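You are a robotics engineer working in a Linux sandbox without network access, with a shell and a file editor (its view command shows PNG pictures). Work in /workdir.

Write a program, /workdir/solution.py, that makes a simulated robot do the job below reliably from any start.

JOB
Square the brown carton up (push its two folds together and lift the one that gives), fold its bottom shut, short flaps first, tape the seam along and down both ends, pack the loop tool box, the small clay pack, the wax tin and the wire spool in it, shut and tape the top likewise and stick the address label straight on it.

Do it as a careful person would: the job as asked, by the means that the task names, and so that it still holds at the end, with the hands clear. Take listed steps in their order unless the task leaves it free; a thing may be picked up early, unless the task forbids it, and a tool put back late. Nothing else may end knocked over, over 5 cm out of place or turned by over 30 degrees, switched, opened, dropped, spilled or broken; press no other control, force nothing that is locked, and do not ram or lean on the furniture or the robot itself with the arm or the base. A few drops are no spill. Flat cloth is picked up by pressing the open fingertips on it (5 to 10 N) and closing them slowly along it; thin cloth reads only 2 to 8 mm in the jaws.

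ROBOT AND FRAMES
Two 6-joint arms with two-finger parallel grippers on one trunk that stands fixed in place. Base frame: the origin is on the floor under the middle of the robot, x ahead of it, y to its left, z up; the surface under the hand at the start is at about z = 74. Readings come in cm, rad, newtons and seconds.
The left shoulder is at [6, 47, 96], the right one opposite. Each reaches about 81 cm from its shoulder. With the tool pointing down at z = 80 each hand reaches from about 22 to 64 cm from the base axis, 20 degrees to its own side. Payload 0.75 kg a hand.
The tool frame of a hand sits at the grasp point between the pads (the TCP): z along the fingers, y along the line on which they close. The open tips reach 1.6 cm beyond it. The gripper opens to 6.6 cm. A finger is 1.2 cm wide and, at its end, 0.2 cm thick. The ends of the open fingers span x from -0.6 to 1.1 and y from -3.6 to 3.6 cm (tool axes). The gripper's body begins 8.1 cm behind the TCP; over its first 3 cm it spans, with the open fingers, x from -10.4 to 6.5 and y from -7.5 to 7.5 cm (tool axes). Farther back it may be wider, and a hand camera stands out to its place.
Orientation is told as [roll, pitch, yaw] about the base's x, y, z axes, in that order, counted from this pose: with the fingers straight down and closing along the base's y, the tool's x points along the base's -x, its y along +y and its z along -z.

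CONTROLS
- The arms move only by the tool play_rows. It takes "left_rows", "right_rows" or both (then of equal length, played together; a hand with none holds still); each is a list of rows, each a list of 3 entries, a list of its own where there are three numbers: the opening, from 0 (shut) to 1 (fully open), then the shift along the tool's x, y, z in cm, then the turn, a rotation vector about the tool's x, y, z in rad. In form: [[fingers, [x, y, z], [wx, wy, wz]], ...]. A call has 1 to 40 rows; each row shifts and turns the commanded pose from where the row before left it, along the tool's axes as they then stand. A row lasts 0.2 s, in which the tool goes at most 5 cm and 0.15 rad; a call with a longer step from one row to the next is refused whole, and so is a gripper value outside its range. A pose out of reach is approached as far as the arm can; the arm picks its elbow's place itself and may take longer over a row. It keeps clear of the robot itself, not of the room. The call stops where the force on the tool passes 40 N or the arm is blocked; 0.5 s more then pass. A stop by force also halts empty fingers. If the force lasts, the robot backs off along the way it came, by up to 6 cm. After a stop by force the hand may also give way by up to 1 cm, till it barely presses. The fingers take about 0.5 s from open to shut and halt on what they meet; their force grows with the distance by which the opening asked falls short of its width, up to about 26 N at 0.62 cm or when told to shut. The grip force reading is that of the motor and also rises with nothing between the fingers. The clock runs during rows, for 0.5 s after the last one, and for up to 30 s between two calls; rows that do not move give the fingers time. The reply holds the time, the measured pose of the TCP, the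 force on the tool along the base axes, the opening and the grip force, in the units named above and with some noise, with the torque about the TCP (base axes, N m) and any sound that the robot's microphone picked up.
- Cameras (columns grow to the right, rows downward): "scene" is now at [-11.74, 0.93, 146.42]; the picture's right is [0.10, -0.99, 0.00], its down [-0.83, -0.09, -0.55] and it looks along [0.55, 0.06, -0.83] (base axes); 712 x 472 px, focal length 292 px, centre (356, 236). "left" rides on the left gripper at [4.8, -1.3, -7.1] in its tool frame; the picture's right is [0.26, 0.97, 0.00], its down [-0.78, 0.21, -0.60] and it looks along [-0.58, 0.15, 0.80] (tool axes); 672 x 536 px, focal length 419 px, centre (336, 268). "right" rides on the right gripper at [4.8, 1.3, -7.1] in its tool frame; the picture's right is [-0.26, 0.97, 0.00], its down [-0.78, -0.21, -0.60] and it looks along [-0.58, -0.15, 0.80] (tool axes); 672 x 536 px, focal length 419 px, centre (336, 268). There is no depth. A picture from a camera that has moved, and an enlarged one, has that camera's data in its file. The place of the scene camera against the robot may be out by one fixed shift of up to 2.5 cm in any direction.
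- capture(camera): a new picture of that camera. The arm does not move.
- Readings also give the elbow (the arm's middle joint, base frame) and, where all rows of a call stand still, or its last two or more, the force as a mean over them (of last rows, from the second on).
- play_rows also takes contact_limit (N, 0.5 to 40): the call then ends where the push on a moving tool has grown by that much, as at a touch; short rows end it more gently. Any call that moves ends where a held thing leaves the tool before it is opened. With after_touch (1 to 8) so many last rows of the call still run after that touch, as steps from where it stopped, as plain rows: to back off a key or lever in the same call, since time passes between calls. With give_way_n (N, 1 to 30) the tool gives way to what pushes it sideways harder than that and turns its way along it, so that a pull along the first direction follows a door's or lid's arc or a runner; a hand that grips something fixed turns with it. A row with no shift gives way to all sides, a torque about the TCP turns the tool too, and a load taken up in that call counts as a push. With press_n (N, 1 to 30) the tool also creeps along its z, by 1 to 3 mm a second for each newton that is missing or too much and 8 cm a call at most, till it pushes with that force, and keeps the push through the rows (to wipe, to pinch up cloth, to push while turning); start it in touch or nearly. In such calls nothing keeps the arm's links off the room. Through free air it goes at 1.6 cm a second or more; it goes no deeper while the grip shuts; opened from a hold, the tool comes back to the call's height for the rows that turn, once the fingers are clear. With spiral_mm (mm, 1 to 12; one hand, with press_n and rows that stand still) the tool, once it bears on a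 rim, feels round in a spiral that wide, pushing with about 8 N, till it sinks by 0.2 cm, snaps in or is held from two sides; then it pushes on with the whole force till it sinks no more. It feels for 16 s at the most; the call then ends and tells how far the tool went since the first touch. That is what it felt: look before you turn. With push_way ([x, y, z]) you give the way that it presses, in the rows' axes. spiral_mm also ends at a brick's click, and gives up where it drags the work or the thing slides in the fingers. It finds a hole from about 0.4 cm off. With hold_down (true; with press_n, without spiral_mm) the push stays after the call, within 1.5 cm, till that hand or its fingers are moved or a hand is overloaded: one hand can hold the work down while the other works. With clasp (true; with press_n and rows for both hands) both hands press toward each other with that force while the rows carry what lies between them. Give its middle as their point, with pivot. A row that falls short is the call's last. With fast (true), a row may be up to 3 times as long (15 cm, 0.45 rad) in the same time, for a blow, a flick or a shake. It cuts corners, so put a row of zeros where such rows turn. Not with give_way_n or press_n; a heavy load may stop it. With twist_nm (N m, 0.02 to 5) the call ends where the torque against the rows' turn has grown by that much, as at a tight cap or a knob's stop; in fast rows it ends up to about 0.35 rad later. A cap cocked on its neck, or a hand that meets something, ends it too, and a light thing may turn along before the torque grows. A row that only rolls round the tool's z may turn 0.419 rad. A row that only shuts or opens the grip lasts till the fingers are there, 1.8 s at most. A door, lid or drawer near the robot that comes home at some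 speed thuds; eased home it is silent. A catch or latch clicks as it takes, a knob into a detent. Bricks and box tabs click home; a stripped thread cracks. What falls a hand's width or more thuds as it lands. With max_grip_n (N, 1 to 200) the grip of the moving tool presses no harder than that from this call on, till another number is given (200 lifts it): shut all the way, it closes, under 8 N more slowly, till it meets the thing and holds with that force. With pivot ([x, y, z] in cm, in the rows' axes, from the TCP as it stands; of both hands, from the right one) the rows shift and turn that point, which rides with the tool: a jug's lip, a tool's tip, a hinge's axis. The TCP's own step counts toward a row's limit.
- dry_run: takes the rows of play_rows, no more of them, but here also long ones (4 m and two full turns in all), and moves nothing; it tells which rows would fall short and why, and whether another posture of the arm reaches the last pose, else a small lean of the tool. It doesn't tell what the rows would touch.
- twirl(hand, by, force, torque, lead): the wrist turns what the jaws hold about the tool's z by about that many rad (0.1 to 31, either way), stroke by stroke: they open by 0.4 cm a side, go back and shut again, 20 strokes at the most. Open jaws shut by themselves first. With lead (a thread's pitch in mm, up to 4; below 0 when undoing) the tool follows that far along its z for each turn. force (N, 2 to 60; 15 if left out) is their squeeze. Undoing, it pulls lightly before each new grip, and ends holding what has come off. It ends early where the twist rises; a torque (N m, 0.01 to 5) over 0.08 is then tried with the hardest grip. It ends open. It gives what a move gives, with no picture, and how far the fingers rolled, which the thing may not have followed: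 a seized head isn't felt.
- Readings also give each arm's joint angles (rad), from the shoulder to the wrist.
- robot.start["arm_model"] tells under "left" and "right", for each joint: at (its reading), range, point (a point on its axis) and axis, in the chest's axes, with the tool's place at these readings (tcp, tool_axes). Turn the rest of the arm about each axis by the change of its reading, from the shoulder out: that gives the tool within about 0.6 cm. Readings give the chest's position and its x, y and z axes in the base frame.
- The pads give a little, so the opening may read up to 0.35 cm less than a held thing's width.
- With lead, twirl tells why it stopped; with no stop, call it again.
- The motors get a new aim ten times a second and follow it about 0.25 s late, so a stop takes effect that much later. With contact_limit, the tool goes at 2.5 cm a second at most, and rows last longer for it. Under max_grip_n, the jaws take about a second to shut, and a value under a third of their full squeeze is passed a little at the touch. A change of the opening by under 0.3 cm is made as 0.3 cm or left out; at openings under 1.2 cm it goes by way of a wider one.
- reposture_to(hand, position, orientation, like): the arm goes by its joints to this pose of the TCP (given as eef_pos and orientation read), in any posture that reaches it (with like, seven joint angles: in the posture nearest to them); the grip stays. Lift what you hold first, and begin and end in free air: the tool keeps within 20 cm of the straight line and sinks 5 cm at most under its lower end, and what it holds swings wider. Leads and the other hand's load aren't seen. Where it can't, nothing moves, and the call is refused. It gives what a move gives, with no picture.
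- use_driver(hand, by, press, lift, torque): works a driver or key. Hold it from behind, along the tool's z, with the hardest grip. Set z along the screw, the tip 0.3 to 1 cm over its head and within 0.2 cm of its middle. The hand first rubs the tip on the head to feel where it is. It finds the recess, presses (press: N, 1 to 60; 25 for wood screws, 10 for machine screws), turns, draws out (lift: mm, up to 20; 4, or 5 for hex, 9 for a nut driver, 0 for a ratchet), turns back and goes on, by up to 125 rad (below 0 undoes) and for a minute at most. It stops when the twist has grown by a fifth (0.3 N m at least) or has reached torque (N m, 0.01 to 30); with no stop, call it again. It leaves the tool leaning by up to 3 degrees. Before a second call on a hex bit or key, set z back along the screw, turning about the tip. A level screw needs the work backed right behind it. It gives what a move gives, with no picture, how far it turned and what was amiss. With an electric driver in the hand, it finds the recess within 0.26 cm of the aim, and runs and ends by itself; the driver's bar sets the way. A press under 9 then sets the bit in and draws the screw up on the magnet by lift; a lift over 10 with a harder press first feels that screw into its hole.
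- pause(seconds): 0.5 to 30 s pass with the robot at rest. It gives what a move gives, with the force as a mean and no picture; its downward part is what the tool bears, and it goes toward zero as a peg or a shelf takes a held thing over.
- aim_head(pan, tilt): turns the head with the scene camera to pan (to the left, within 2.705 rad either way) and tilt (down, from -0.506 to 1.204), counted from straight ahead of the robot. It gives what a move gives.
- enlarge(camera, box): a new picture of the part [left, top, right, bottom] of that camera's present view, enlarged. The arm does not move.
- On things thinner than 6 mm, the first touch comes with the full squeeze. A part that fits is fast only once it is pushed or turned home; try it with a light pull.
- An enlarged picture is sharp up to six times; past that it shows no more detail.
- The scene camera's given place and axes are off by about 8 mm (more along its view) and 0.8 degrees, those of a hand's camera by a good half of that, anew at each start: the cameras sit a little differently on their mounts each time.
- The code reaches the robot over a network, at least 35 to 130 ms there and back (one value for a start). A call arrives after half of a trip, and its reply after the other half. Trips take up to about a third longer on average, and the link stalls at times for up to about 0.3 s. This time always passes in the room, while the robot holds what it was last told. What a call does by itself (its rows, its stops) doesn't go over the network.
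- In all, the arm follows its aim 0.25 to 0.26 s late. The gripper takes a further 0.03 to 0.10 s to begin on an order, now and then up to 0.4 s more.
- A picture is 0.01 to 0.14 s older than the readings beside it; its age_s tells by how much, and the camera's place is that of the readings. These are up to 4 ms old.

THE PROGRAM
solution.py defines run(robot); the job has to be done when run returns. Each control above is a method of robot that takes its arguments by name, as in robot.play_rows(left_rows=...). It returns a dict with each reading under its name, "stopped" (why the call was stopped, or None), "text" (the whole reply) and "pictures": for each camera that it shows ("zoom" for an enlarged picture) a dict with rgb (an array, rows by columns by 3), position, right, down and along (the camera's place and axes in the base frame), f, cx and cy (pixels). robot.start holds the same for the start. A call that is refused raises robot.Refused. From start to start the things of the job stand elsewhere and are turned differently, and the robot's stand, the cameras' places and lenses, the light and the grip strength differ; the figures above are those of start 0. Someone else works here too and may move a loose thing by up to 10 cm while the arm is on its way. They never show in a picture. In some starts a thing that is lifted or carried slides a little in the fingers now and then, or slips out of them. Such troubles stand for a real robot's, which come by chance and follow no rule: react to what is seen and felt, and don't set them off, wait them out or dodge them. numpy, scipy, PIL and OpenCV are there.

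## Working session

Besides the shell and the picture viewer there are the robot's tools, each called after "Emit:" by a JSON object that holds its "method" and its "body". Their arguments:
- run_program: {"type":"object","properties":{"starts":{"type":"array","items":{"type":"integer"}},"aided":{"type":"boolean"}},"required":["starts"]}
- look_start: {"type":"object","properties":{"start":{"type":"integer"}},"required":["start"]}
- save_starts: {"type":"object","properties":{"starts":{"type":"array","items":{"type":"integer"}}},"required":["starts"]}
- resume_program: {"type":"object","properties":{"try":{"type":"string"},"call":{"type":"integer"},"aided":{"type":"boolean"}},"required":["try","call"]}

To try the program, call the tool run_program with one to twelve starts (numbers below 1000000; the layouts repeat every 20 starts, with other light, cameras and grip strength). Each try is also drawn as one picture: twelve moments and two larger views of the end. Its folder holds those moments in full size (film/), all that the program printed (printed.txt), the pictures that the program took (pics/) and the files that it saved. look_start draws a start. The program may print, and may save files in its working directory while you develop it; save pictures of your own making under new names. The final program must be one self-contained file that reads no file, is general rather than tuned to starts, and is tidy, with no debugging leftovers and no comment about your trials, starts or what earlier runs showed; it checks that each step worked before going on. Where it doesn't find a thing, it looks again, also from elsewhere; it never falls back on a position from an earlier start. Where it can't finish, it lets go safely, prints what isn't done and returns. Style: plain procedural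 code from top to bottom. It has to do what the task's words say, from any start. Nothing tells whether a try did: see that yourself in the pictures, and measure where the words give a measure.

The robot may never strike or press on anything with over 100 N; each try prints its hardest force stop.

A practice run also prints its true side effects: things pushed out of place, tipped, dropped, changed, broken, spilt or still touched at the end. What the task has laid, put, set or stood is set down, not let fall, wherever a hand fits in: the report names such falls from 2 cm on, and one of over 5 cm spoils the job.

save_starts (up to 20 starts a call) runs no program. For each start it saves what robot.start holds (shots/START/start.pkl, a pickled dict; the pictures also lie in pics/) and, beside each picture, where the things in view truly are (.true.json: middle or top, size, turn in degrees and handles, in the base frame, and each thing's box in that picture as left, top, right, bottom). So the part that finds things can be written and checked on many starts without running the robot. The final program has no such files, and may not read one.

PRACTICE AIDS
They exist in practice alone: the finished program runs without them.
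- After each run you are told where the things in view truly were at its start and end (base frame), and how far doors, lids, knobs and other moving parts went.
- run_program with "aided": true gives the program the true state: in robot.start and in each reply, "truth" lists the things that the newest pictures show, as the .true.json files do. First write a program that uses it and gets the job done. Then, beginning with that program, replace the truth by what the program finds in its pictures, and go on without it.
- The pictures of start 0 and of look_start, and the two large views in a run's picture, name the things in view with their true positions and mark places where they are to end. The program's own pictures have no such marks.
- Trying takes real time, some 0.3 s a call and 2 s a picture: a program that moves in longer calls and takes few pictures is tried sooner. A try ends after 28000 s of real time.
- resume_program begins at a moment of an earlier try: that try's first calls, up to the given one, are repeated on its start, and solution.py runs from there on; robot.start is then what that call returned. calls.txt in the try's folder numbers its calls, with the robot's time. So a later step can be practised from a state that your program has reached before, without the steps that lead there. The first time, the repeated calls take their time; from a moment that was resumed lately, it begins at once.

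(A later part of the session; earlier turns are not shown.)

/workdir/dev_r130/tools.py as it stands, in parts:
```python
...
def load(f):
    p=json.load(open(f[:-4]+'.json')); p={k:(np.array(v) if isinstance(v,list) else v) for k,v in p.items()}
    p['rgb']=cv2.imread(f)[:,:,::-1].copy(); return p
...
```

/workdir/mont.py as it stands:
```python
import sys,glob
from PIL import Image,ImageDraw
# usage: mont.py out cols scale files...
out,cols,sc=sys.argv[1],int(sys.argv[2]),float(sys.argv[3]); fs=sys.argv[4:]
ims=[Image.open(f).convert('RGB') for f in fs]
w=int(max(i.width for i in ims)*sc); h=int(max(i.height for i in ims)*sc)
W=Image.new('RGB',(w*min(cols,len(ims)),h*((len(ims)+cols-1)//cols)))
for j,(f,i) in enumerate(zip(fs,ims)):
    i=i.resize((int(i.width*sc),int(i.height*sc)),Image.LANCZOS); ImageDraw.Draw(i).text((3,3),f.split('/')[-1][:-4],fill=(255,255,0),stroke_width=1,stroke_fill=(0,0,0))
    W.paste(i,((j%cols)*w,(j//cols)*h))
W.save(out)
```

View /workdir/v/a.png

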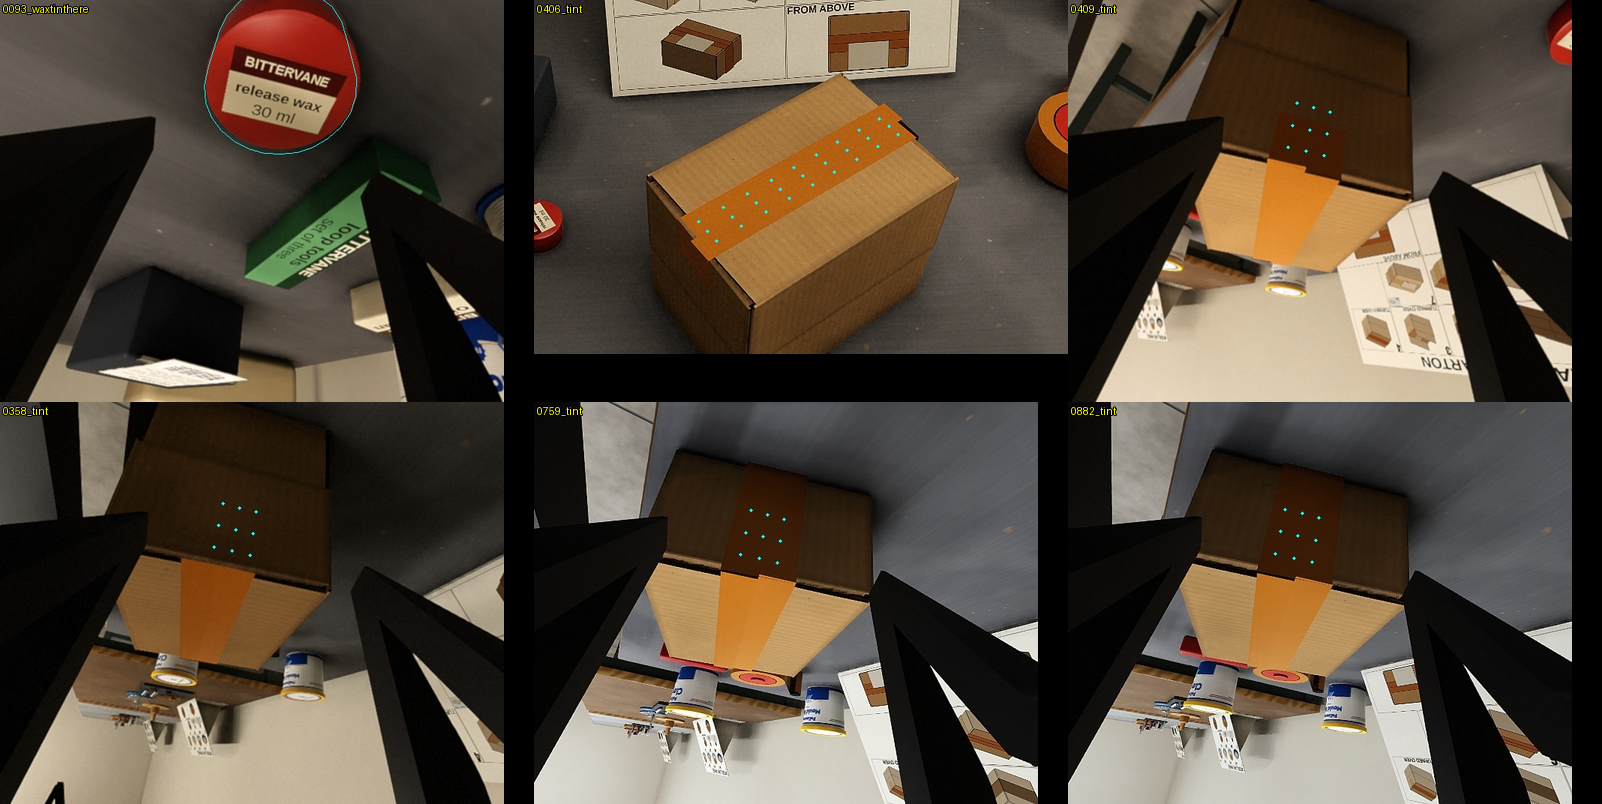

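```bash
cd /workdir; cat > /tmp/tt.py <<'E'
import re,glob,sys
nums=lambda s:[float(x) for x in re.findall(r'-?\d+\.?\d*',s)]
for d in sorted(glob.glob('runs/'+sys.argv[1])):
    L=open(d+'/log.txt',errors='ignore').read().split('\n'); row=[]; k=0
    for i,l in enumerate(L):
        m=re.match(r'\[\d+\] tape (down|wall|cut|\[[^]]*\]) r \[([^]]*)\] F \[([^]]*)\].* w ([\d.]+)',l)
        if m and 'true gun' in L[i+1]:
            r=nums(m[2]);F=nums(m[3]);t=nums(L[i+1]); tag=m[1]; n=nums(tag)
            if tag=='down' or (n and n[1]==1.2): row.append(f'{r[2]:4.1f}/{t[2]-t[6]-9:4.1f}/F{F[2]:3.0f}')
            elif n and n[0]<0: row.append(f'R{r[0]:4.1f},{r[1]:4.1f},{r[2]:4.1f}/{t[0]-t[4]:5.1f},{t[1]-t[5]:4.1f},{t[2]-t[6]-9:4.1f}')
            elif tag=='wall' and r[0]>15: row.append(f'L{r[0]:4.1f},{r[1]:4.1f},{r[2]:4.1f}/{t[0]-t[4]:5.1f},{t[1]-t[5]:4.1f},{t[2]-t[6]-9:4.1f} w{m[4]}')
            elif tag=='wall': row.append(f'w{m[4]}')
        if 'note tint' in l:
            row.append(''.join('#' if x>1.2 else '.' for x in nums(l.split(']',1)[1]))); k+=1
            if k%3==0: print(d[-3:],*row); row=[]
E
python3 /tmp/tt.py "132_*"; grep -a "calib\|offset" runs/132_start110/log.txt | head -5 | cut -c1-250; sed -n 286,318p dev/vision.py
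```

```text
104 R-1.9, 0.2,-4.6/-13.6,-0.5,-4.2 w2.44  2.5/ 7.6/F 14  2.4/ 7.6/F 12  2.1/ 7.2/F  2 L19.0,-0.3, 2.0/ 33.3,-4.0,-0.1 w2.38 ######### ##. ###
104  2.4/ 7.5/F 13  2.4/ 7.5/F 11  2.2/ 7.1/F  3 L18.6,-0.6, 2.5/ 33.7,-2.2,-0.4 w2.41 ######### ##. ###
104  2.5/ 7.5/F 14  2.4/ 7.5/F 12  2.2/ 7.0/F  4 L19.3, 0.6, 1.6/ 32.9, 0.1, 1.4 w2.16 ######### ##. ###
104  2.4/ 7.5/F 13  2.4/ 7.5/F 10  2.1/ 7.2/F  3 L18.8, 0.1, 1.7/ 33.1,-2.9, 1.3 w2.16 ######### ##. ###
104  2.5/ 7.5/F 14  2.3/ 7.5/F 11  2.1/ 7.2/F  3 L18.9,-0.6, 1.9/ 32.7,-3.5, 1.3 w2.18 ######### ##. ###
104  2.4/ 7.5/F 14  2.4/ 7.5/F 10  2.1/ 7.2/F  2 L18.8, 0.6, 1.8/ 33.2,-0.1, 1.2 w2.16 ######### ##. ###
105 R-1.7, 0.1,-4.6/-13.3, 0.4,-3.9 w2.24  2.1/ 7.6/F 12  2.0/ 7.7/F  9  2.1/ 7.6/F  4 L22.6,-0.4,-3.1/ 32.9,-0.7,-1.0 w2.52 ######### ### ###
105 R-1.6, 0.3,-4.4/-13.7,-1.7, 5.3 w2.27  2.2/16.1/F 10  2.1/16.1/F  9  2.1/16.1/F  3 L24.2,-0.6,-4.3/ 31.9, 0.0, 6.9 w2.66 ######### ### ..#
105 R-1.5,-0.4,-4.3/-13.6,-2.1, 5.4 w2.27  2.1/16.1/F 13  2.1/16.1/F 10  2.1/16.0/F  3 L19.0,-1.1, 4.4/ 32.5,-1.2, 7.6 w2.58 ######### ### ..#
105 R-1.5, 0.7,-4.6/-13.6,-0.9, 5.1 w2.24  2.2/16.0/F 11  2.1/16.1/F 10  2.2/16.1/F  5 L18.5, 0.1, 6.1/ 32.1, 0.7, 7.1 w2.72 ######### ### ###
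106 R-1.7, 0.4,-4.0/-13.1, 1.3,-3.2 w2.32  1.6/ 7.6/F  9  1.6/ 7.6/F  5  1.5/ 7.6/F  2 L23.3,-0.5,-3.9/ 32.5, 0.8,-1.1 w2.55 ######### ... ###
106  1.6/ 7.5/F  8  1.5/ 7.6/F  5  1.5/ 7.6/F  0 L22.8,-1.2,-3.4/ 33.0,-0.5,-0.8 w2.52 ######### ### ###
107 R-1.6, 0.2,-4.4/-13.2, 0.8,-3.7 w2.35  1.4/ 7.6/F  6  1.3/ 7.6/F  6  1.2/ 7.6/F  3 L22.3,-0.6,-3.4/ 33.1,-1.7,-0.9 w2.46 ######### ### ###
107 R-1.7, 0.2,-4.4/-13.1, 0.3, 4.8 w2.34  1.5/16.1/F  8  1.4/16.0/F  6  1.2/16.0/F  3 L23.2,-0.5,-3.7/ 32.5,-1.2, 7.7 w2.53 ######### ### ###
108 R-1.5, 0.3,-4.2/-13.5,-0.5,-3.1 w2.16  1.6/ 7.6/F  9  1.5/ 7.6/F  5  1.4/ 7.6/F  2 L23.3,-0.5,-4.1/ 32.2,-0.7,-0.9 w2.56 ######### ### ###
108 R-1.5, 0.5,-4.2/-13.2, 0.8, 4.8 w2.16  1.6/16.0/F  8  1.5/16.0/F  6  1.3/16.0/F  4 L23.8,-0.5,-4.5/ 31.9,-0.3, 7.6 w2.62 ######### ### ###
109 R-1.9, 0.4,-4.5/-13.3, 0.1,-3.9 w2.36  1.9/ 7.6/F 13  1.9/ 7.6/F  8  1.8/ 6.8/F  4 L23.1,-0.6,-3.7/ 32.1,-1.9,-0.9 w2.58 ######### ### ###
109 R-2.0, 0.2,-4.7/-13.3, 0.0, 4.3 w2.43  1.8/16.0/F  9  1.8/16.0/F  8  1.7/15.9/F  3 L23.6,-0.3,-4.0/ 31.8,-1.0, 7.4 w2.62 ######### ### ###
110 R-1.6, 0.0,-5.0/-13.2,-0.2,-3.5 w2.44  0.2/ 7.6/F  7  0.2/ 7.6/F  4 -1.4/ 5.4/F -4 L22.1,-0.4,-6.5/ 32.9,-0.7,-3.6 w2.53 ######### ### ###
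110 R-1.7, 0.2,-4.5/-13.7,-0.2, 5.4 w2.44  0.8/16.0/F  1  0.7/16.0/F  0  0.1/15.3/F -3 L22.8,-0.4,-4.2/ 32.6,-1.2, 7.4 w2.51 #..###### ### ###
110  0.7/16.0/F  0  0.7/16.0/F  0  0.6/15.4/F  3 L22.9,-0.9,-4.2/ 32.5,-1.4, 7.3 w2.53 #..###### ### ###
110  0.7/16.0/F -0  0.7/16.0/F -2  0.2/15.4/F -1 L23.2, 0.1,-4.5/ 32.6,-0.3, 7.3 w2.58 #..###### ### ###
110  0.8/16.0/F  0  0.8/16.0/F -1  0.7/15.5/F  2 L23.5,-0.6,-4.6/ 32.5,-0.9, 7.3 w2.65 #..###### ### ###
110  0.8/16.0/F  0  0.7/16.0/F  0  0.5/15.6/F  0 L23.3,-1.1,-4.6/ 32.6,-1.7, 7.3 w2.65 #..###### ### ###
110  0.8/16.0/F -1  0.8/16.0/F -2  0.6/16.0/F  2 L18.8,-0.2, 5.2/ 32.8,-0.7, 7.3 w2.66 #..###### ### ###
== done 0 calibrate on the flat carton tries 1 call 68 t 132.0
def calibrate(robot):
    """Finds the errors of both arms and all three cameras from views of the flat carton; gives its place."""
    S['scene'] = dict(mount=np.zeros(6))
    park(robot, *HANDS)
    note(robot.aim_head(pan=(-0.05, -0.17, 0.15)[S['attempt'] % 3], tilt=0.85))
    S['overview'] = take(robot, 'scene')
    rough = spot_flat(S['overview'])
    if rough is None:
        raise Mishap('the flat carton was not found')
    rough = find_flat(robot, rough)
    views = gather_views(robot, rough)
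    if np.abs(find_flat(robot, rough) - rough).max() > 1.2:
        raise Mishap('the flat carton has been moved')
    errors, place, good = fit_errors(views, rough)
    if not good:
        raise Mishap('the views of the flat carton do not agree')
    for camera in errors:
        S[camera].update(errors[camera])
    S['overview']['pose'] = camera_pose('scene', S['overview'])
    park(robot, *HANDS)
    return place


# ---------------------------------------------------------------- the things on the table
# A size is (length, width, rounding, height); a thing is its place (x, y, yaw) followed by its size.
# An item has a size, a colour and the height at which that colour begins.

ITEMS = {'loop tool box': ((13, 3.8, 0, 2.4), 'green', 0), 'clay pack': ((9, 4.5, 0, 3.2), 'cream', 0),
         'wire spool': ((4.8, 4.8, 2.4, 3.4), 'blue', 3.1), 'wax tin': ((5.1, 5.1, 2.55, 2.6), 'red', 0)}
TUB, FEEDER, LABEL = (11.8, 11.8, 5.9, 11.1), (12, 12, 0, 7.5), (11.4, 7.6, 0, 7.5)
CORNERS = np.array([(a, b) for a in (-1, 1) for b in (-1, 1)])
CIRCLE = np.array(cos_sin(np.arange(0, 360, 15))).T
```

```bash
cd /workdir; d=runs/132_start105/o; ls $d | grep "_[gt].jpg" | sed -n 15,26p | tr '\n' ' '; python3 mont.py v/a.png 4 0.7 $(ls $d/*_[gt].jpg | sed -n '15,20p;25,26p'); sed -n 436,503p dev/vision.py
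```

```text
0352_g.jpg 0353_t.jpg 0683_g.jpg 0684_t.jpg 0687_g.jpg 0688_t.jpg 0695_g.jpg 0696_t.jpg 0701_g.jpg 0702_t.jpg 0717_g.jpg 0718_t.jpg GUN_STANCES = ((0, 0), (0, 180), (-21, 90), (15, 90), (49, 90), (186, 90))


def gun_pose(place, raised=0, rolled=0):
    """The pose of the gun on the table with its roll over a place, its handle raised and its plate rolled off the table by some angles."""
    R = rz(place[2]) @ ry(raised) @ DOWN @ rx(rolled)
    return vec(*(place[:2] - R[:2] @ ROLL), TABLE - (np.vstack(GUN) @ R[2]).min()), R


def spot_roll(shot, centre, radius):
    return spot(shot, in_sight(shot, 'orange', ()), ROLL_SIZE, TABLE + 4, centre, radius)[1] * vec(1, 1, 0)


def find_gun(shots, centre, radius, stances=GUN_STANCES, yaws=range(-180, 180, 12)):
    """Fits the gun's orange roll, red handle and orange roller to some pictures, as far as its plate does not hide them."""
    def shown(state, parts=slice(3)):
        p, R = gun_pose(state[:3], *state[3:])
        solids = [p + part @ R.T for part in GUN]
        return np.array([covered(shot, orange, solids[parts], solids[3:] if (shot['pose'][0] - p) @ R[:, 2] > 2.3 else ())
                         for shot, orange in zip(shots, oranges)])

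    def score(state):
        return shown(state)[:, 0] @ pixels * (0.97 if state[4] else 1)

    roll, oranges, fits = spot_roll(shots[0], centre, radius), [in_sight(shot, 'orange', ()) for shot in shots], []
    pixels = [np.sum((roll + TABLE * UP - shot['pose'][0]) ** 2) / shot['f'] ** 2 for shot in shots]
    for raised, rolled in stances:
        guesses = [vec(*roll + step, raised, rolled) for step in product((-4, 0, 4), (-4, 0, 4), yaws)]
        fits += [climb(score, guess, vec(2, 2, 6, 8 * (rolled == 90), 0), 4) for guess in sorted(guesses, key=score)[-3:]]
    state, _ = max(fits, key=lambda fit: fit[1])
    match = min(shown(state, slice(k, k + 1))[:, 1].max() for k in (0, 1))
    if match > 0.25:
        S['gun'], S['gun stance'] = state[:3], tuple(state[3:])
        S['things'].update(roll=(*state[:3], *ROLL_SIZE[:3], 10.5 if state[4] == 90 else 5.3),
                           handle=(*beyond(state, -12.55, -2.7), 12.5, 2, 0, 4.4))
    DEBUG(None, 'gun', match, shots, fits)
    return match > 0.25


def handle_in_hand(shot):
    """From the outline of the held gun's red handle: its slant in the jaws, and the place of its near face's lower end."""
    r, g, b = np.moveaxis(cv2.GaussianBlur(shot['rgb'].astype(float), (0, 0), 0.8), 2, 0)
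    red, rows, (p, R), sides = r - 2 * g + b, np.arange(160), shot['tool'], []
    _, labels, stats, _ = cv2.connectedComponentsWithStats(np.uint8(red > 0.25 * r + 5)[rows])
    if stats[1:, cv2.CC_STAT_AREA].max(initial=0) < 8000:
        return None
    handle = labels == 1 + stats[1:, cv2.CC_STAT_AREA].argmax()
    for side, columns in ((1, handle.argmax(1)), (-1, red.shape[1] - 1 - handle[:, ::-1].argmax(1))):
        near = np.clip(columns[:, None] - side * np.arange(-3, 16), 1, red.shape[1] - 2)
        rise = np.maximum(side * (red[rows[:, None], near + 1] - red[rows[:, None], near - 1]), 0.01) ** 8
        sides.append(theilslopes((near * rise).sum(1) / rise.sum(1), rows, method='joint')[:2])
    rows = np.arange(160, len(red))
    middle = np.polyval(np.mean(sides, 0), rows)
    last = np.append(map_coordinates(red - 0.45 * r, [rows, middle], order=1)[:-1] < 0, True).argmax()
    facing, lens = R.T @ axes(shot['along'], x=shot['right']), R.T @ (shot['position'] - p)

    def ray(column, row):
        return facing @ vec(column - shot['cx'], row - shot['cy'], shot['f'])

    planes = [unit(np.cross(ray(start, 0), ray(start + 100 * slope, 100))) for slope, start in sides]
    along, between, end = np.cross(*planes), planes[0] - planes[1], ray(middle[last], rows[last])
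    slant = np.degrees(np.arctan(along[2] / along[0]))
    return slant, ry(slant) @ (lens + 2.3 * end / abs(end @ between))


# ---------------------------------------------------------------- the opened carton
# Its state is its place, its skew and the angles of the four upper flaps, counted inward from upright.
```

View /workdir/v/a.png

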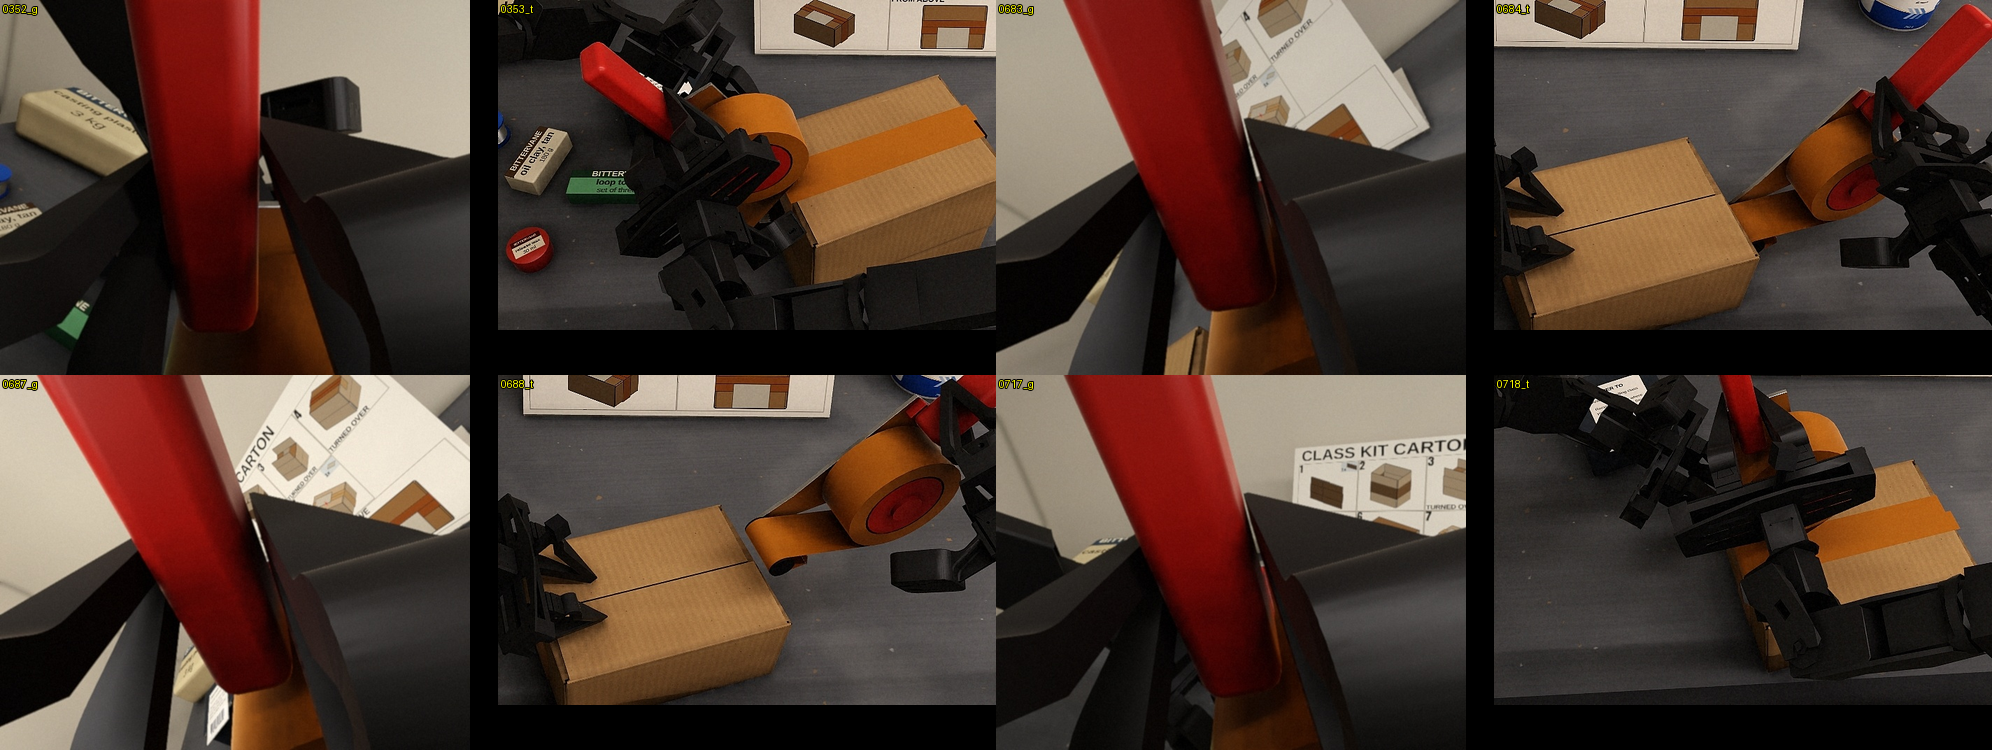

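```bash
cd /workdir; cat > /tmp/snd.py <<'E'
import re,glob,sys
nums=lambda s:[float(x) for x in re.findall(r'-?\d+\.?\d*',s)]
for d in sorted(glob.glob('runs/'+sys.argv[1])):
    row=[];k=0;on=False
    for l in open(d+'/log.txt',errors='ignore'):
        m=re.match(r'\[\d+\] tape (down|wall|cut|\[[^]]*\])',l)
        if 'note slant' in l: on=True
        if m: n=nums(m[1]); row.append('|'+(m[1] if not n else str(round(n[0])))+'|')
        elif 'heard' in l and on: row.append(re.sub(r"[^a-z0-9,]",'',l.split('heard')[1])[:24].replace('rip','r').replace('snap','S'))
        if 'note tint' in l:
            on=False; row.append(''.join('#' if x>1.2 else '.' for x in nums(l.split(']',1)[1]))); k+=1
            if k%3==0: print(d[-3:],*row); row=[]
E
python3 /tmp/snd.py "132_*"; grep -a -m4 "heard.*rip" runs/132_start105/log.txt
```

```text
104 |-2| r |wall| r |down| r r r |9| r r r r r r |22| |24| r,r |wall| |cut| S ######### ##. ###
104 r |down| r r r |9| r r r r r r |22| |24| r |wall| |cut| S ######### ##. ###
104 r |down| r r r |9| r r r r r r |22| |24| |wall| r |cut| S ######### ##. ###
104 r |down| r r r |9| r r r r r r |22| |24| r,r |wall| |cut| S ######### ##. ###
104 r |down| r r r |9| r r r r r r |22| |24| r |wall| r,r |cut| r S ######### ##. ###
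104 r |down| r r r |9| r r r r r r |22| |24| r |wall| r |cut| S ######### ##. ###
105 |-2| r,r |wall| r |down| r r r |9| r r r r r r |22| |24| r,r |wall| |cut| S ######### ### ###
105 |-2| |wall| r |down| r r r |9| r r r r r r |22| |24| r,r,S,r |wall| r |cut| S ######### ### ..#
105 |-2| |wall| r |down| r r r |9| r r r,r r r r |22| |24| r,r |wall| S,r |cut| S ######### ### ..#
105 |-2| r,S,r,S,r,ri |wall| r |down| r r r |9| r r r r r r |22| |24| r,r |wall| S,r |cut| S ######### ### ###
106 |-2| r,r |wall| r |down| r r r |9| r r r r r r |22| |24| |wall| |cut| S ######### ... ###
106 r |down| r r r |9| r r r r r r |22| |24| r,r |wall| |cut| S ######### ### ###
107 |-2| r,r |wall| r |down| r r r |9| r r r r r r |22| |24| r,r |wall| |cut| S ######### ### ###
107 |-2| r,S,r,r,S,ri |wall| r |down| r r r |9| r r r r r r |22| |24| r,r |wall| S,r |cut| S ######### ### ###
108 |-2| r,r |wall| r |down| r r r |9| r r r r r r |22| |24| r,r |wall| |cut| S ######### ### ###
108 |-2| r,S,r,r,S,ri |wall| r |down| r r r |9| r r r r r r |22| |24| r,r,S,r |wall| r |cut| S ######### ### ###
109 |-2| r |wall| r |down| r r r |9| r r r r r r |22| |24| r,r |wall| |cut| S ######### ### ###
109 |-2| r,r,S,r,r |wall| r |down| r r r |9| r,r r r r r |22| |24| r,r,S,r |wall| r |cut| S ######### ### ###
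110 |-2| r,r |wall| r |down| r r r |9| r r r r r r |22| |24| r |wall| |cut| S ######### ### ###
110 |-2| r,r |wall| r |down| S,r |9| r r r r r r |22| |24| r,r |wall| S,r |cut| S #..###### ### ###
110 |down| |9| r r r r r r |22| |24| r,S,r |wall| r |cut| S #..###### ### ###
110 |down| |9| r r,r r r r r |22| |24| r,r,S,r |wall| r |cut| S #..###### ### ###
110 |down| r |9| S,r r r r r r |22| |24| r,r,S,r |wall| r |cut| S #..###### ### ###
110 |down| r |9| S,r r r r r r |22| |24| r |wall| |cut| S #..###### ### ###
110 |down| |9| r r r r r r |22| |24| r,r |wall| S,r |cut| S #..###### ### ###
  [301] TEXT ['heard: rip, rip']
  [309] TEXT ['heard: rip']
  [313] TEXT ['heard: rip']
  [314] TEXT ['heard: rip']
```

```bash
cd /workdir; grep -a "tape \|true gun\|carton \[" runs/132_start104/log.txt | sed 's/  */ /g; s/ q \[.*//; s/ roll \[.*tilt/ tilt/' | grep -A22 -m1 -B2 "tape \[ -1.6" | cut -c1-150; echo; sed -n '/== done 8/,$p' runs/132_start106/log.txt | sed 's/  */ /g; s/ q \[.*//; s/array//g' | cut -c1-170 | head -40; d=runs/132_start104/o; python3 mont.py v/a.png 4 0.6 $(ls $d/*_t.jpg | sed -n '4,8p') $(ls runs/132_start106/o/*carton* | tail -9 | head -7)
```

```text
[307] carton [ 33.4 -10.2 13.7 -2.4 54. 52. 100. 97.5] 0.64 0.93 rb98
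[315] carton [ 33.6 -10.2 13.7 -3. 90. 90. 90. 90. ] 0.54 0.92 lb100 lw87 fb91 bb90 rb98 lt0 ft0 bt2
[331] tape [ -1.6 -4.7 -32. ] r [-1.9 0.2 -4.6] F [-2. -5. 0.] L [-0. -1. 18.] w 2.16
 true gun [-12.9 -0.6 4.3] 105.0 carton [ 0.7 -0.1 -0.5] -77.0 tilt 90 tcp [-14.1 0.2 9.3]
[335] tape wall r [ 0. -0.8 5.1] F [ 1. 3. -10.] L [-0. -1. 17.] w 2.44
 true gun [-11.8 -1.1 12.6] 102.0 carton [ 0.7 -0.1 -0.5] -77.0 tilt 90 tcp [-13.3 -0.5 17.9]
[343] tape down r [1.6 0.3 2.5] F [ 1. -1. 14.] L [ 2. -6. 14.] w 2.16
 true gun [-1.9 -0.8 16. ] -48.0 carton [ 0.6 -0.1 -0.6] -77.0 tilt 94 tcp [ 0.6 -0.3 21.1]
[349] tape [9. 1.2 7. ] r [8.8 0.1 2.4] F [ 0. -5. 12.] L [-1. -2. 17.] w 2.16
 true gun [ 5.6 -0.9 16. ] -54.0 carton [ 0.6 -0.1 -0.6] -77.0 tilt 93 tcp [ 8.1 -0.4 21.2]
[365] tape [22.2 1.2 7. ] r [22.2 0. 2.1] F [-0. -6. 2.] L [ 0. -0. 13.] w 2.16
 true gun [19. -0.6 15.8] -70.0 carton [ 1.3 -0.5 -0.4] -77.0 tilt 91 tcp [21.4 0.1 20.9]
[375] tape [24.4 -1.7 55. ] r [24.9 -0.1 -0.9] F [-1. -8. -3.] L [ 0. -0. 10.] w 2.16
 true gun [31.9 -0.7 11.2] -74.0 carton [ 0.6 -0.1 -0.6] -77.0 tilt 92 tcp [37.5 -0. 13.1]
[380] tape wall r [19. -0.3 2. ] F [-0. 3. -1.] L [ 0. 1. 12.] w 2.38
 true gun [30.2 -0.5 8.3] -74.0 carton [-3.1 3.5 -0.6] -57.0 tilt 91 tcp [36.2 0.2 9.2]
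[384] tape cut r [22.4 0.1 -4.2] F [ 1. 9. -6.] L [ 0. 0. 13.] w 2.38
 true gun [25.9 -0.3 9.1] -72.0 carton [-3.1 3.5 -0.6] -57.0 tilt 92 tcp [30.4 0.3 12.9]
[405] carton [ 37.9 -12.6 33. -2.2 87. 91.5 90. 90. ] 0.59 0.99 
[424] carton [ 37.8 -12.6 33. -2.8 86. 92. 90. 90. ] 0.59 0.99 
[441] carton [ 33.6 -10.2 13.1 -2.8 82. 91. 90. 90. ] 0.59 1.00 rb98
[449] carton [ 33.7 -10.3 12.9 -3. 90. 90. 90. 90. ] 0.52 0.92 lb100 lw87 fb90 bb90 lt0 rb98 ft1 bt0
[468] tape down r [ 1.7 -0.1 2.4] F [ 2. -1. 13.] L [ 1. -2. 15.] w 2.16
 true gun [-1.7 -0.3 15.9] -75.0 carton [ 0.5 0. -0.6] -78.0 tilt 90 tcp [ 0.5 0.6 20.5]
[474] tape [9. 1.2 7. ] r [ 8.9 -0.6 2.4] F [ 0. -4. 11.] L [-0. 1. 18.] w 2.16

== done 8 leave the tape gun lying in its place tries 1 call 478 t 929.9
[481] note stances [86.6 78.4 74.8]
[484] carton [ 35.6 -12.1 16.7 1.1 90. 90. 90. 90. ] 0.56 1.00 rb103
[494] clasp l tip [30.7 1.1 84.7] e [0.6 0.3 0.1] er [ 0. -0. 1.] F [-2. 17. 2.] w 0.7
[494] clasp r tip [ 35.5 -21.7 84.6] e [ 0.1 -0.3 0. ] er [-1. 0. -0.] F [ 5. -20. 2.] w 6.58
[499] note stances [83.3 88.6 74.8]
[502] carton [ 32.8 -10.1 11.4 -0.8 90. 90. 90. 90. ] 0.56 1.00 
[512] clasp l tip [28.2 0.5 81.6] e [ 0.2 0.2 -0. ] er [0. 0. 0.] F [-3. 17. 4.] w 0.7
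[512] clasp r tip [ 33.6 -22.1 81.7] e [ 0.2 -0.3 0.1] er [-0. 0. -1.] F [ 0. -20. 4.] w 6.55
[517] note stances [91.5 78.3 86.6]
[520] carton [ 33.9 -10. 13.1 0.9 90. 90. 90. 90. ] 0.64 0.92 rt0
[528] clasp l tip [30.4 -0. 86.1] e [ 0.3 -0.8 1.4] er [-2. -0. 1.] F [1. 1. 8.] w 0.7
[528] clasp r tip [ 34.5 -20.6 84.6] e [-0.9 0.8 -0. ] er [-0. -0. 2.] F [-4. 0. 4.] w 6.58
[533] note stances [83.4 77.7 77.1]
[536] carton [31.5 -2.9 3.2 0.4 90. 90. 90. 90. ] 0.57 0.88 
[545] clasp l tip [30.4 -0.2 87.2] e [ 0.3 -1. 2.5] er [-3. 0. 1.] F [-4. 10. 18.] w 0.73
[545] clasp r tip [ 34.7 -20.5 84.8] e [-0.7 1. 0.1] er [1. 0. 1.] F [-2. 0. 2.] w 6.58
[550] note stances [82.5 75. 77.2]
[553] carton [31.9 0.8 8.1 0.4 90. 90. 90. 90. ] 0.54 0.87 
[562] clasp l tip [30.3 -0.1 87.1] e [ 0.2 -0.9 2.4] er [-3. 0. 2.] F [-3. 10. 18.] w 0.73
[562] clasp r tip [ 34.7 -20.5 84.8] e [-0.7 0.9 0.1] er [0. 1. 2.] F [-6. 1. 4.] w 6.58
[567] note stances [79.3 71.5 73.3]
[570] carton [31.6 2.7 9.2 0.9 90. 90. 90. 90. ] 0.53 0.86 
[580] clasp l tip [30.3 -0.1 87.2] e [ 0.2 -0.9 2.4] er [-3. 0. 2.] F [-5. 10. 17.] w 0.73
[580] clasp r tip [ 34.7 -20.4 84.9] e [-0.7 1. 0.2] er [1. 0. 1.] F [-4. -1. 3.] w 6.58
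== FAILED 9 turn it over tries 6 call 582 t 1179.2
```

View /workdir/v/a.png

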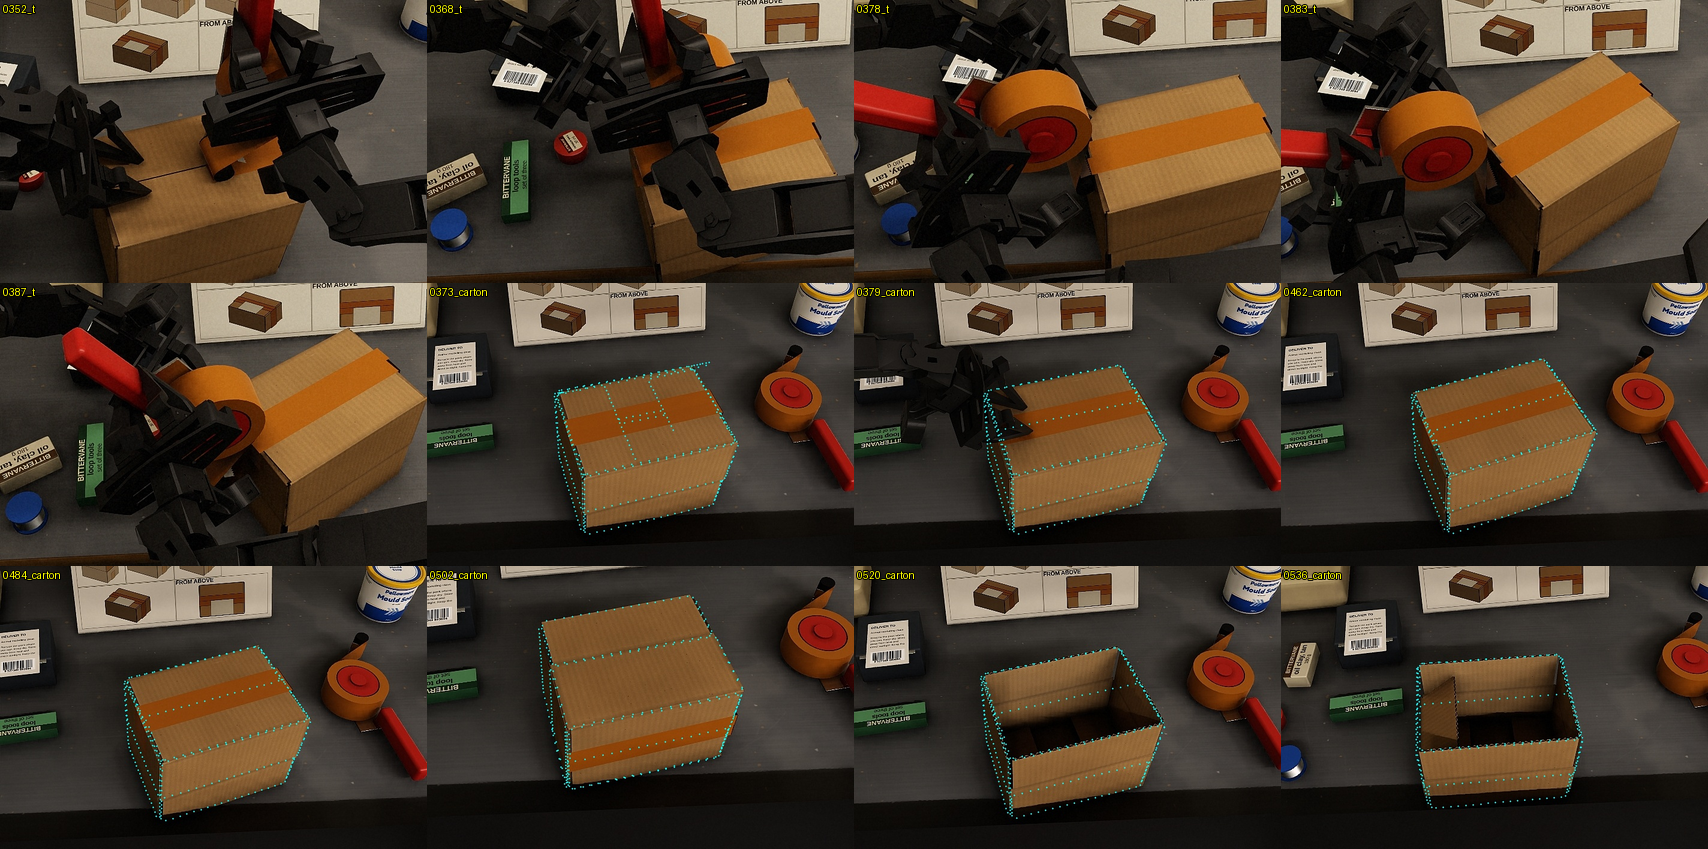

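```bash
cd /workdir; cat > /tmp/lh.py <<'E'
import re,glob,sys,pickle,numpy as np
for d in sorted(glob.glob('runs/'+sys.argv[1])):
    R={r[0]:r for r in pickle.load(open(d+'/rec.pkl','rb'))}; row=[]
    for l in open(d+'/log.txt',errors='ignore'):
        m=re.match(r'\[(\d+)\] tape (\[ ?9\. |\[24)',l)
        if m and int(m[1]) in R:
            t,a,F,w=R[int(m[1])][2]; row.append(f"{'seam' if '9' in m[2] else 'far'} z{t[2]:.1f} e{t[2]-a[2]:.1f} F{F[2]:.0f}")
    print(d[-3:],' | '.join(row[:4]))
E
python3 /tmp/lh.py "132_*"; sed -n '/^def persist/,$p' dev/back.py; sed -n '/^def recover/,/^def persist/p' dev/back.py; grep -n "find_stance" dev/*.py
```

```text
104 seam z91.7 e-0.1 F17 | far z92.0 e-1.0 F10 | seam z91.8 e-0.1 F18 | far z92.0 e-1.0 F11
105 seam z91.8 e0.0 F18 | far z92.1 e-0.7 F11 | seam z84.4 e0.0 F18 | far z84.7 e-0.8 F11
106 seam z91.6 e-0.3 F17 | far z92.0 e-0.4 F15 | seam z91.6 e-0.2 F17 | far z92.0 e-0.4 F14
107 seam z91.5 e-0.3 F18 | far z91.8 e-0.3 F14 | seam z84.1 e-0.3 F15 | far z84.5 e-0.3 F15
108 seam z91.6 e-0.2 F16 | far z92.0 e-0.3 F14 | seam z84.3 e-0.1 F17 | far z84.6 e-0.3 F15
109 seam z91.7 e-0.1 F16 | far z92.0 e-0.7 F12 | seam z84.3 e-0.1 F17 | far z84.6 e-0.7 F11
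110 seam z91.6 e-0.2 F18 | far z91.9 e0.8 F19 | seam z84.3 e-0.1 F15 | far z84.5 e0.3 F17
def persist(robot, what, step, tries):
    """Repeats a step till its check passes."""
    for S['attempt'] in range(tries):
        try:
            if step(robot):
                return True
        except (Mishap, robot.Refused) as trouble:
            print(f'While trying to {what}: {trouble}')
            DEBUG(robot, 'mishap', trouble)
            recover(robot)
    return False


def shutting(end):
    return [(f"fold the {end}'s short flaps", fold_short_flaps, 3), (f"fold the {end}'s long flaps", fold_long_flaps, 3),
            (f'tape the {end}', tape_seam, 7)]


TIDY = ('leave the tape gun lying in its place', tidy_gun, 7)
STEPS = [('calibrate on the flat carton', get_bearings, 6), ('find the things', survey, 2), ('make room', make_room, 12),
         ('square the carton up', square_up, 9), ('stand it up', stand_up, 3), *shutting('bottom'), TIDY, ('turn it over', turn_over, 6),
         ('spread its long flaps', spread_flaps, 3), *[(f'pack the {name}', partial(pack, name=name), 6) for name in PACKING],
         *shutting('top'), ('put the label on', put_label_on, 4), ('rub it down, straight', rub_label_down, 2), TIDY]


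def run(robot):
    begin(robot)
    for k, step in enumerate(STEPS):
        if not persist(robot, *step):
            print('Not done:', '; '.join(what for what, _, _ in STEPS[k:]))
            return
    print('The carton is packed, taped and labelled.')
def recover(robot):
    """Puts down what the hands hold and takes them clear, the right one first."""
    for hand, action in product(HANDS[::-1], (put_down, get_clear)):
        for _ in range(3):
            for each in HANDS:
                anchor(robot, each)
                rest(each)
            with suppress(Mishap, robot.Refused):
                action(robot, hand)
                break


def persist(robot, what, step, tries):
dev/front.py:370:        find_stance(robot, ('lying', 4, 0), ('on flaps', 3, 0))
dev/job.py:305:def find_stance(robot, *guesses):
dev/job.py:318:    find_stance(robot, ('on flaps', 0, 90), ('lying', -1, 90), ('on bottom', 0, 0))
dev/mock.py:61:        if f=='find_stance': return g,float(stance==['on flaps','lying','on bottom'][S['attempt']]),1
```

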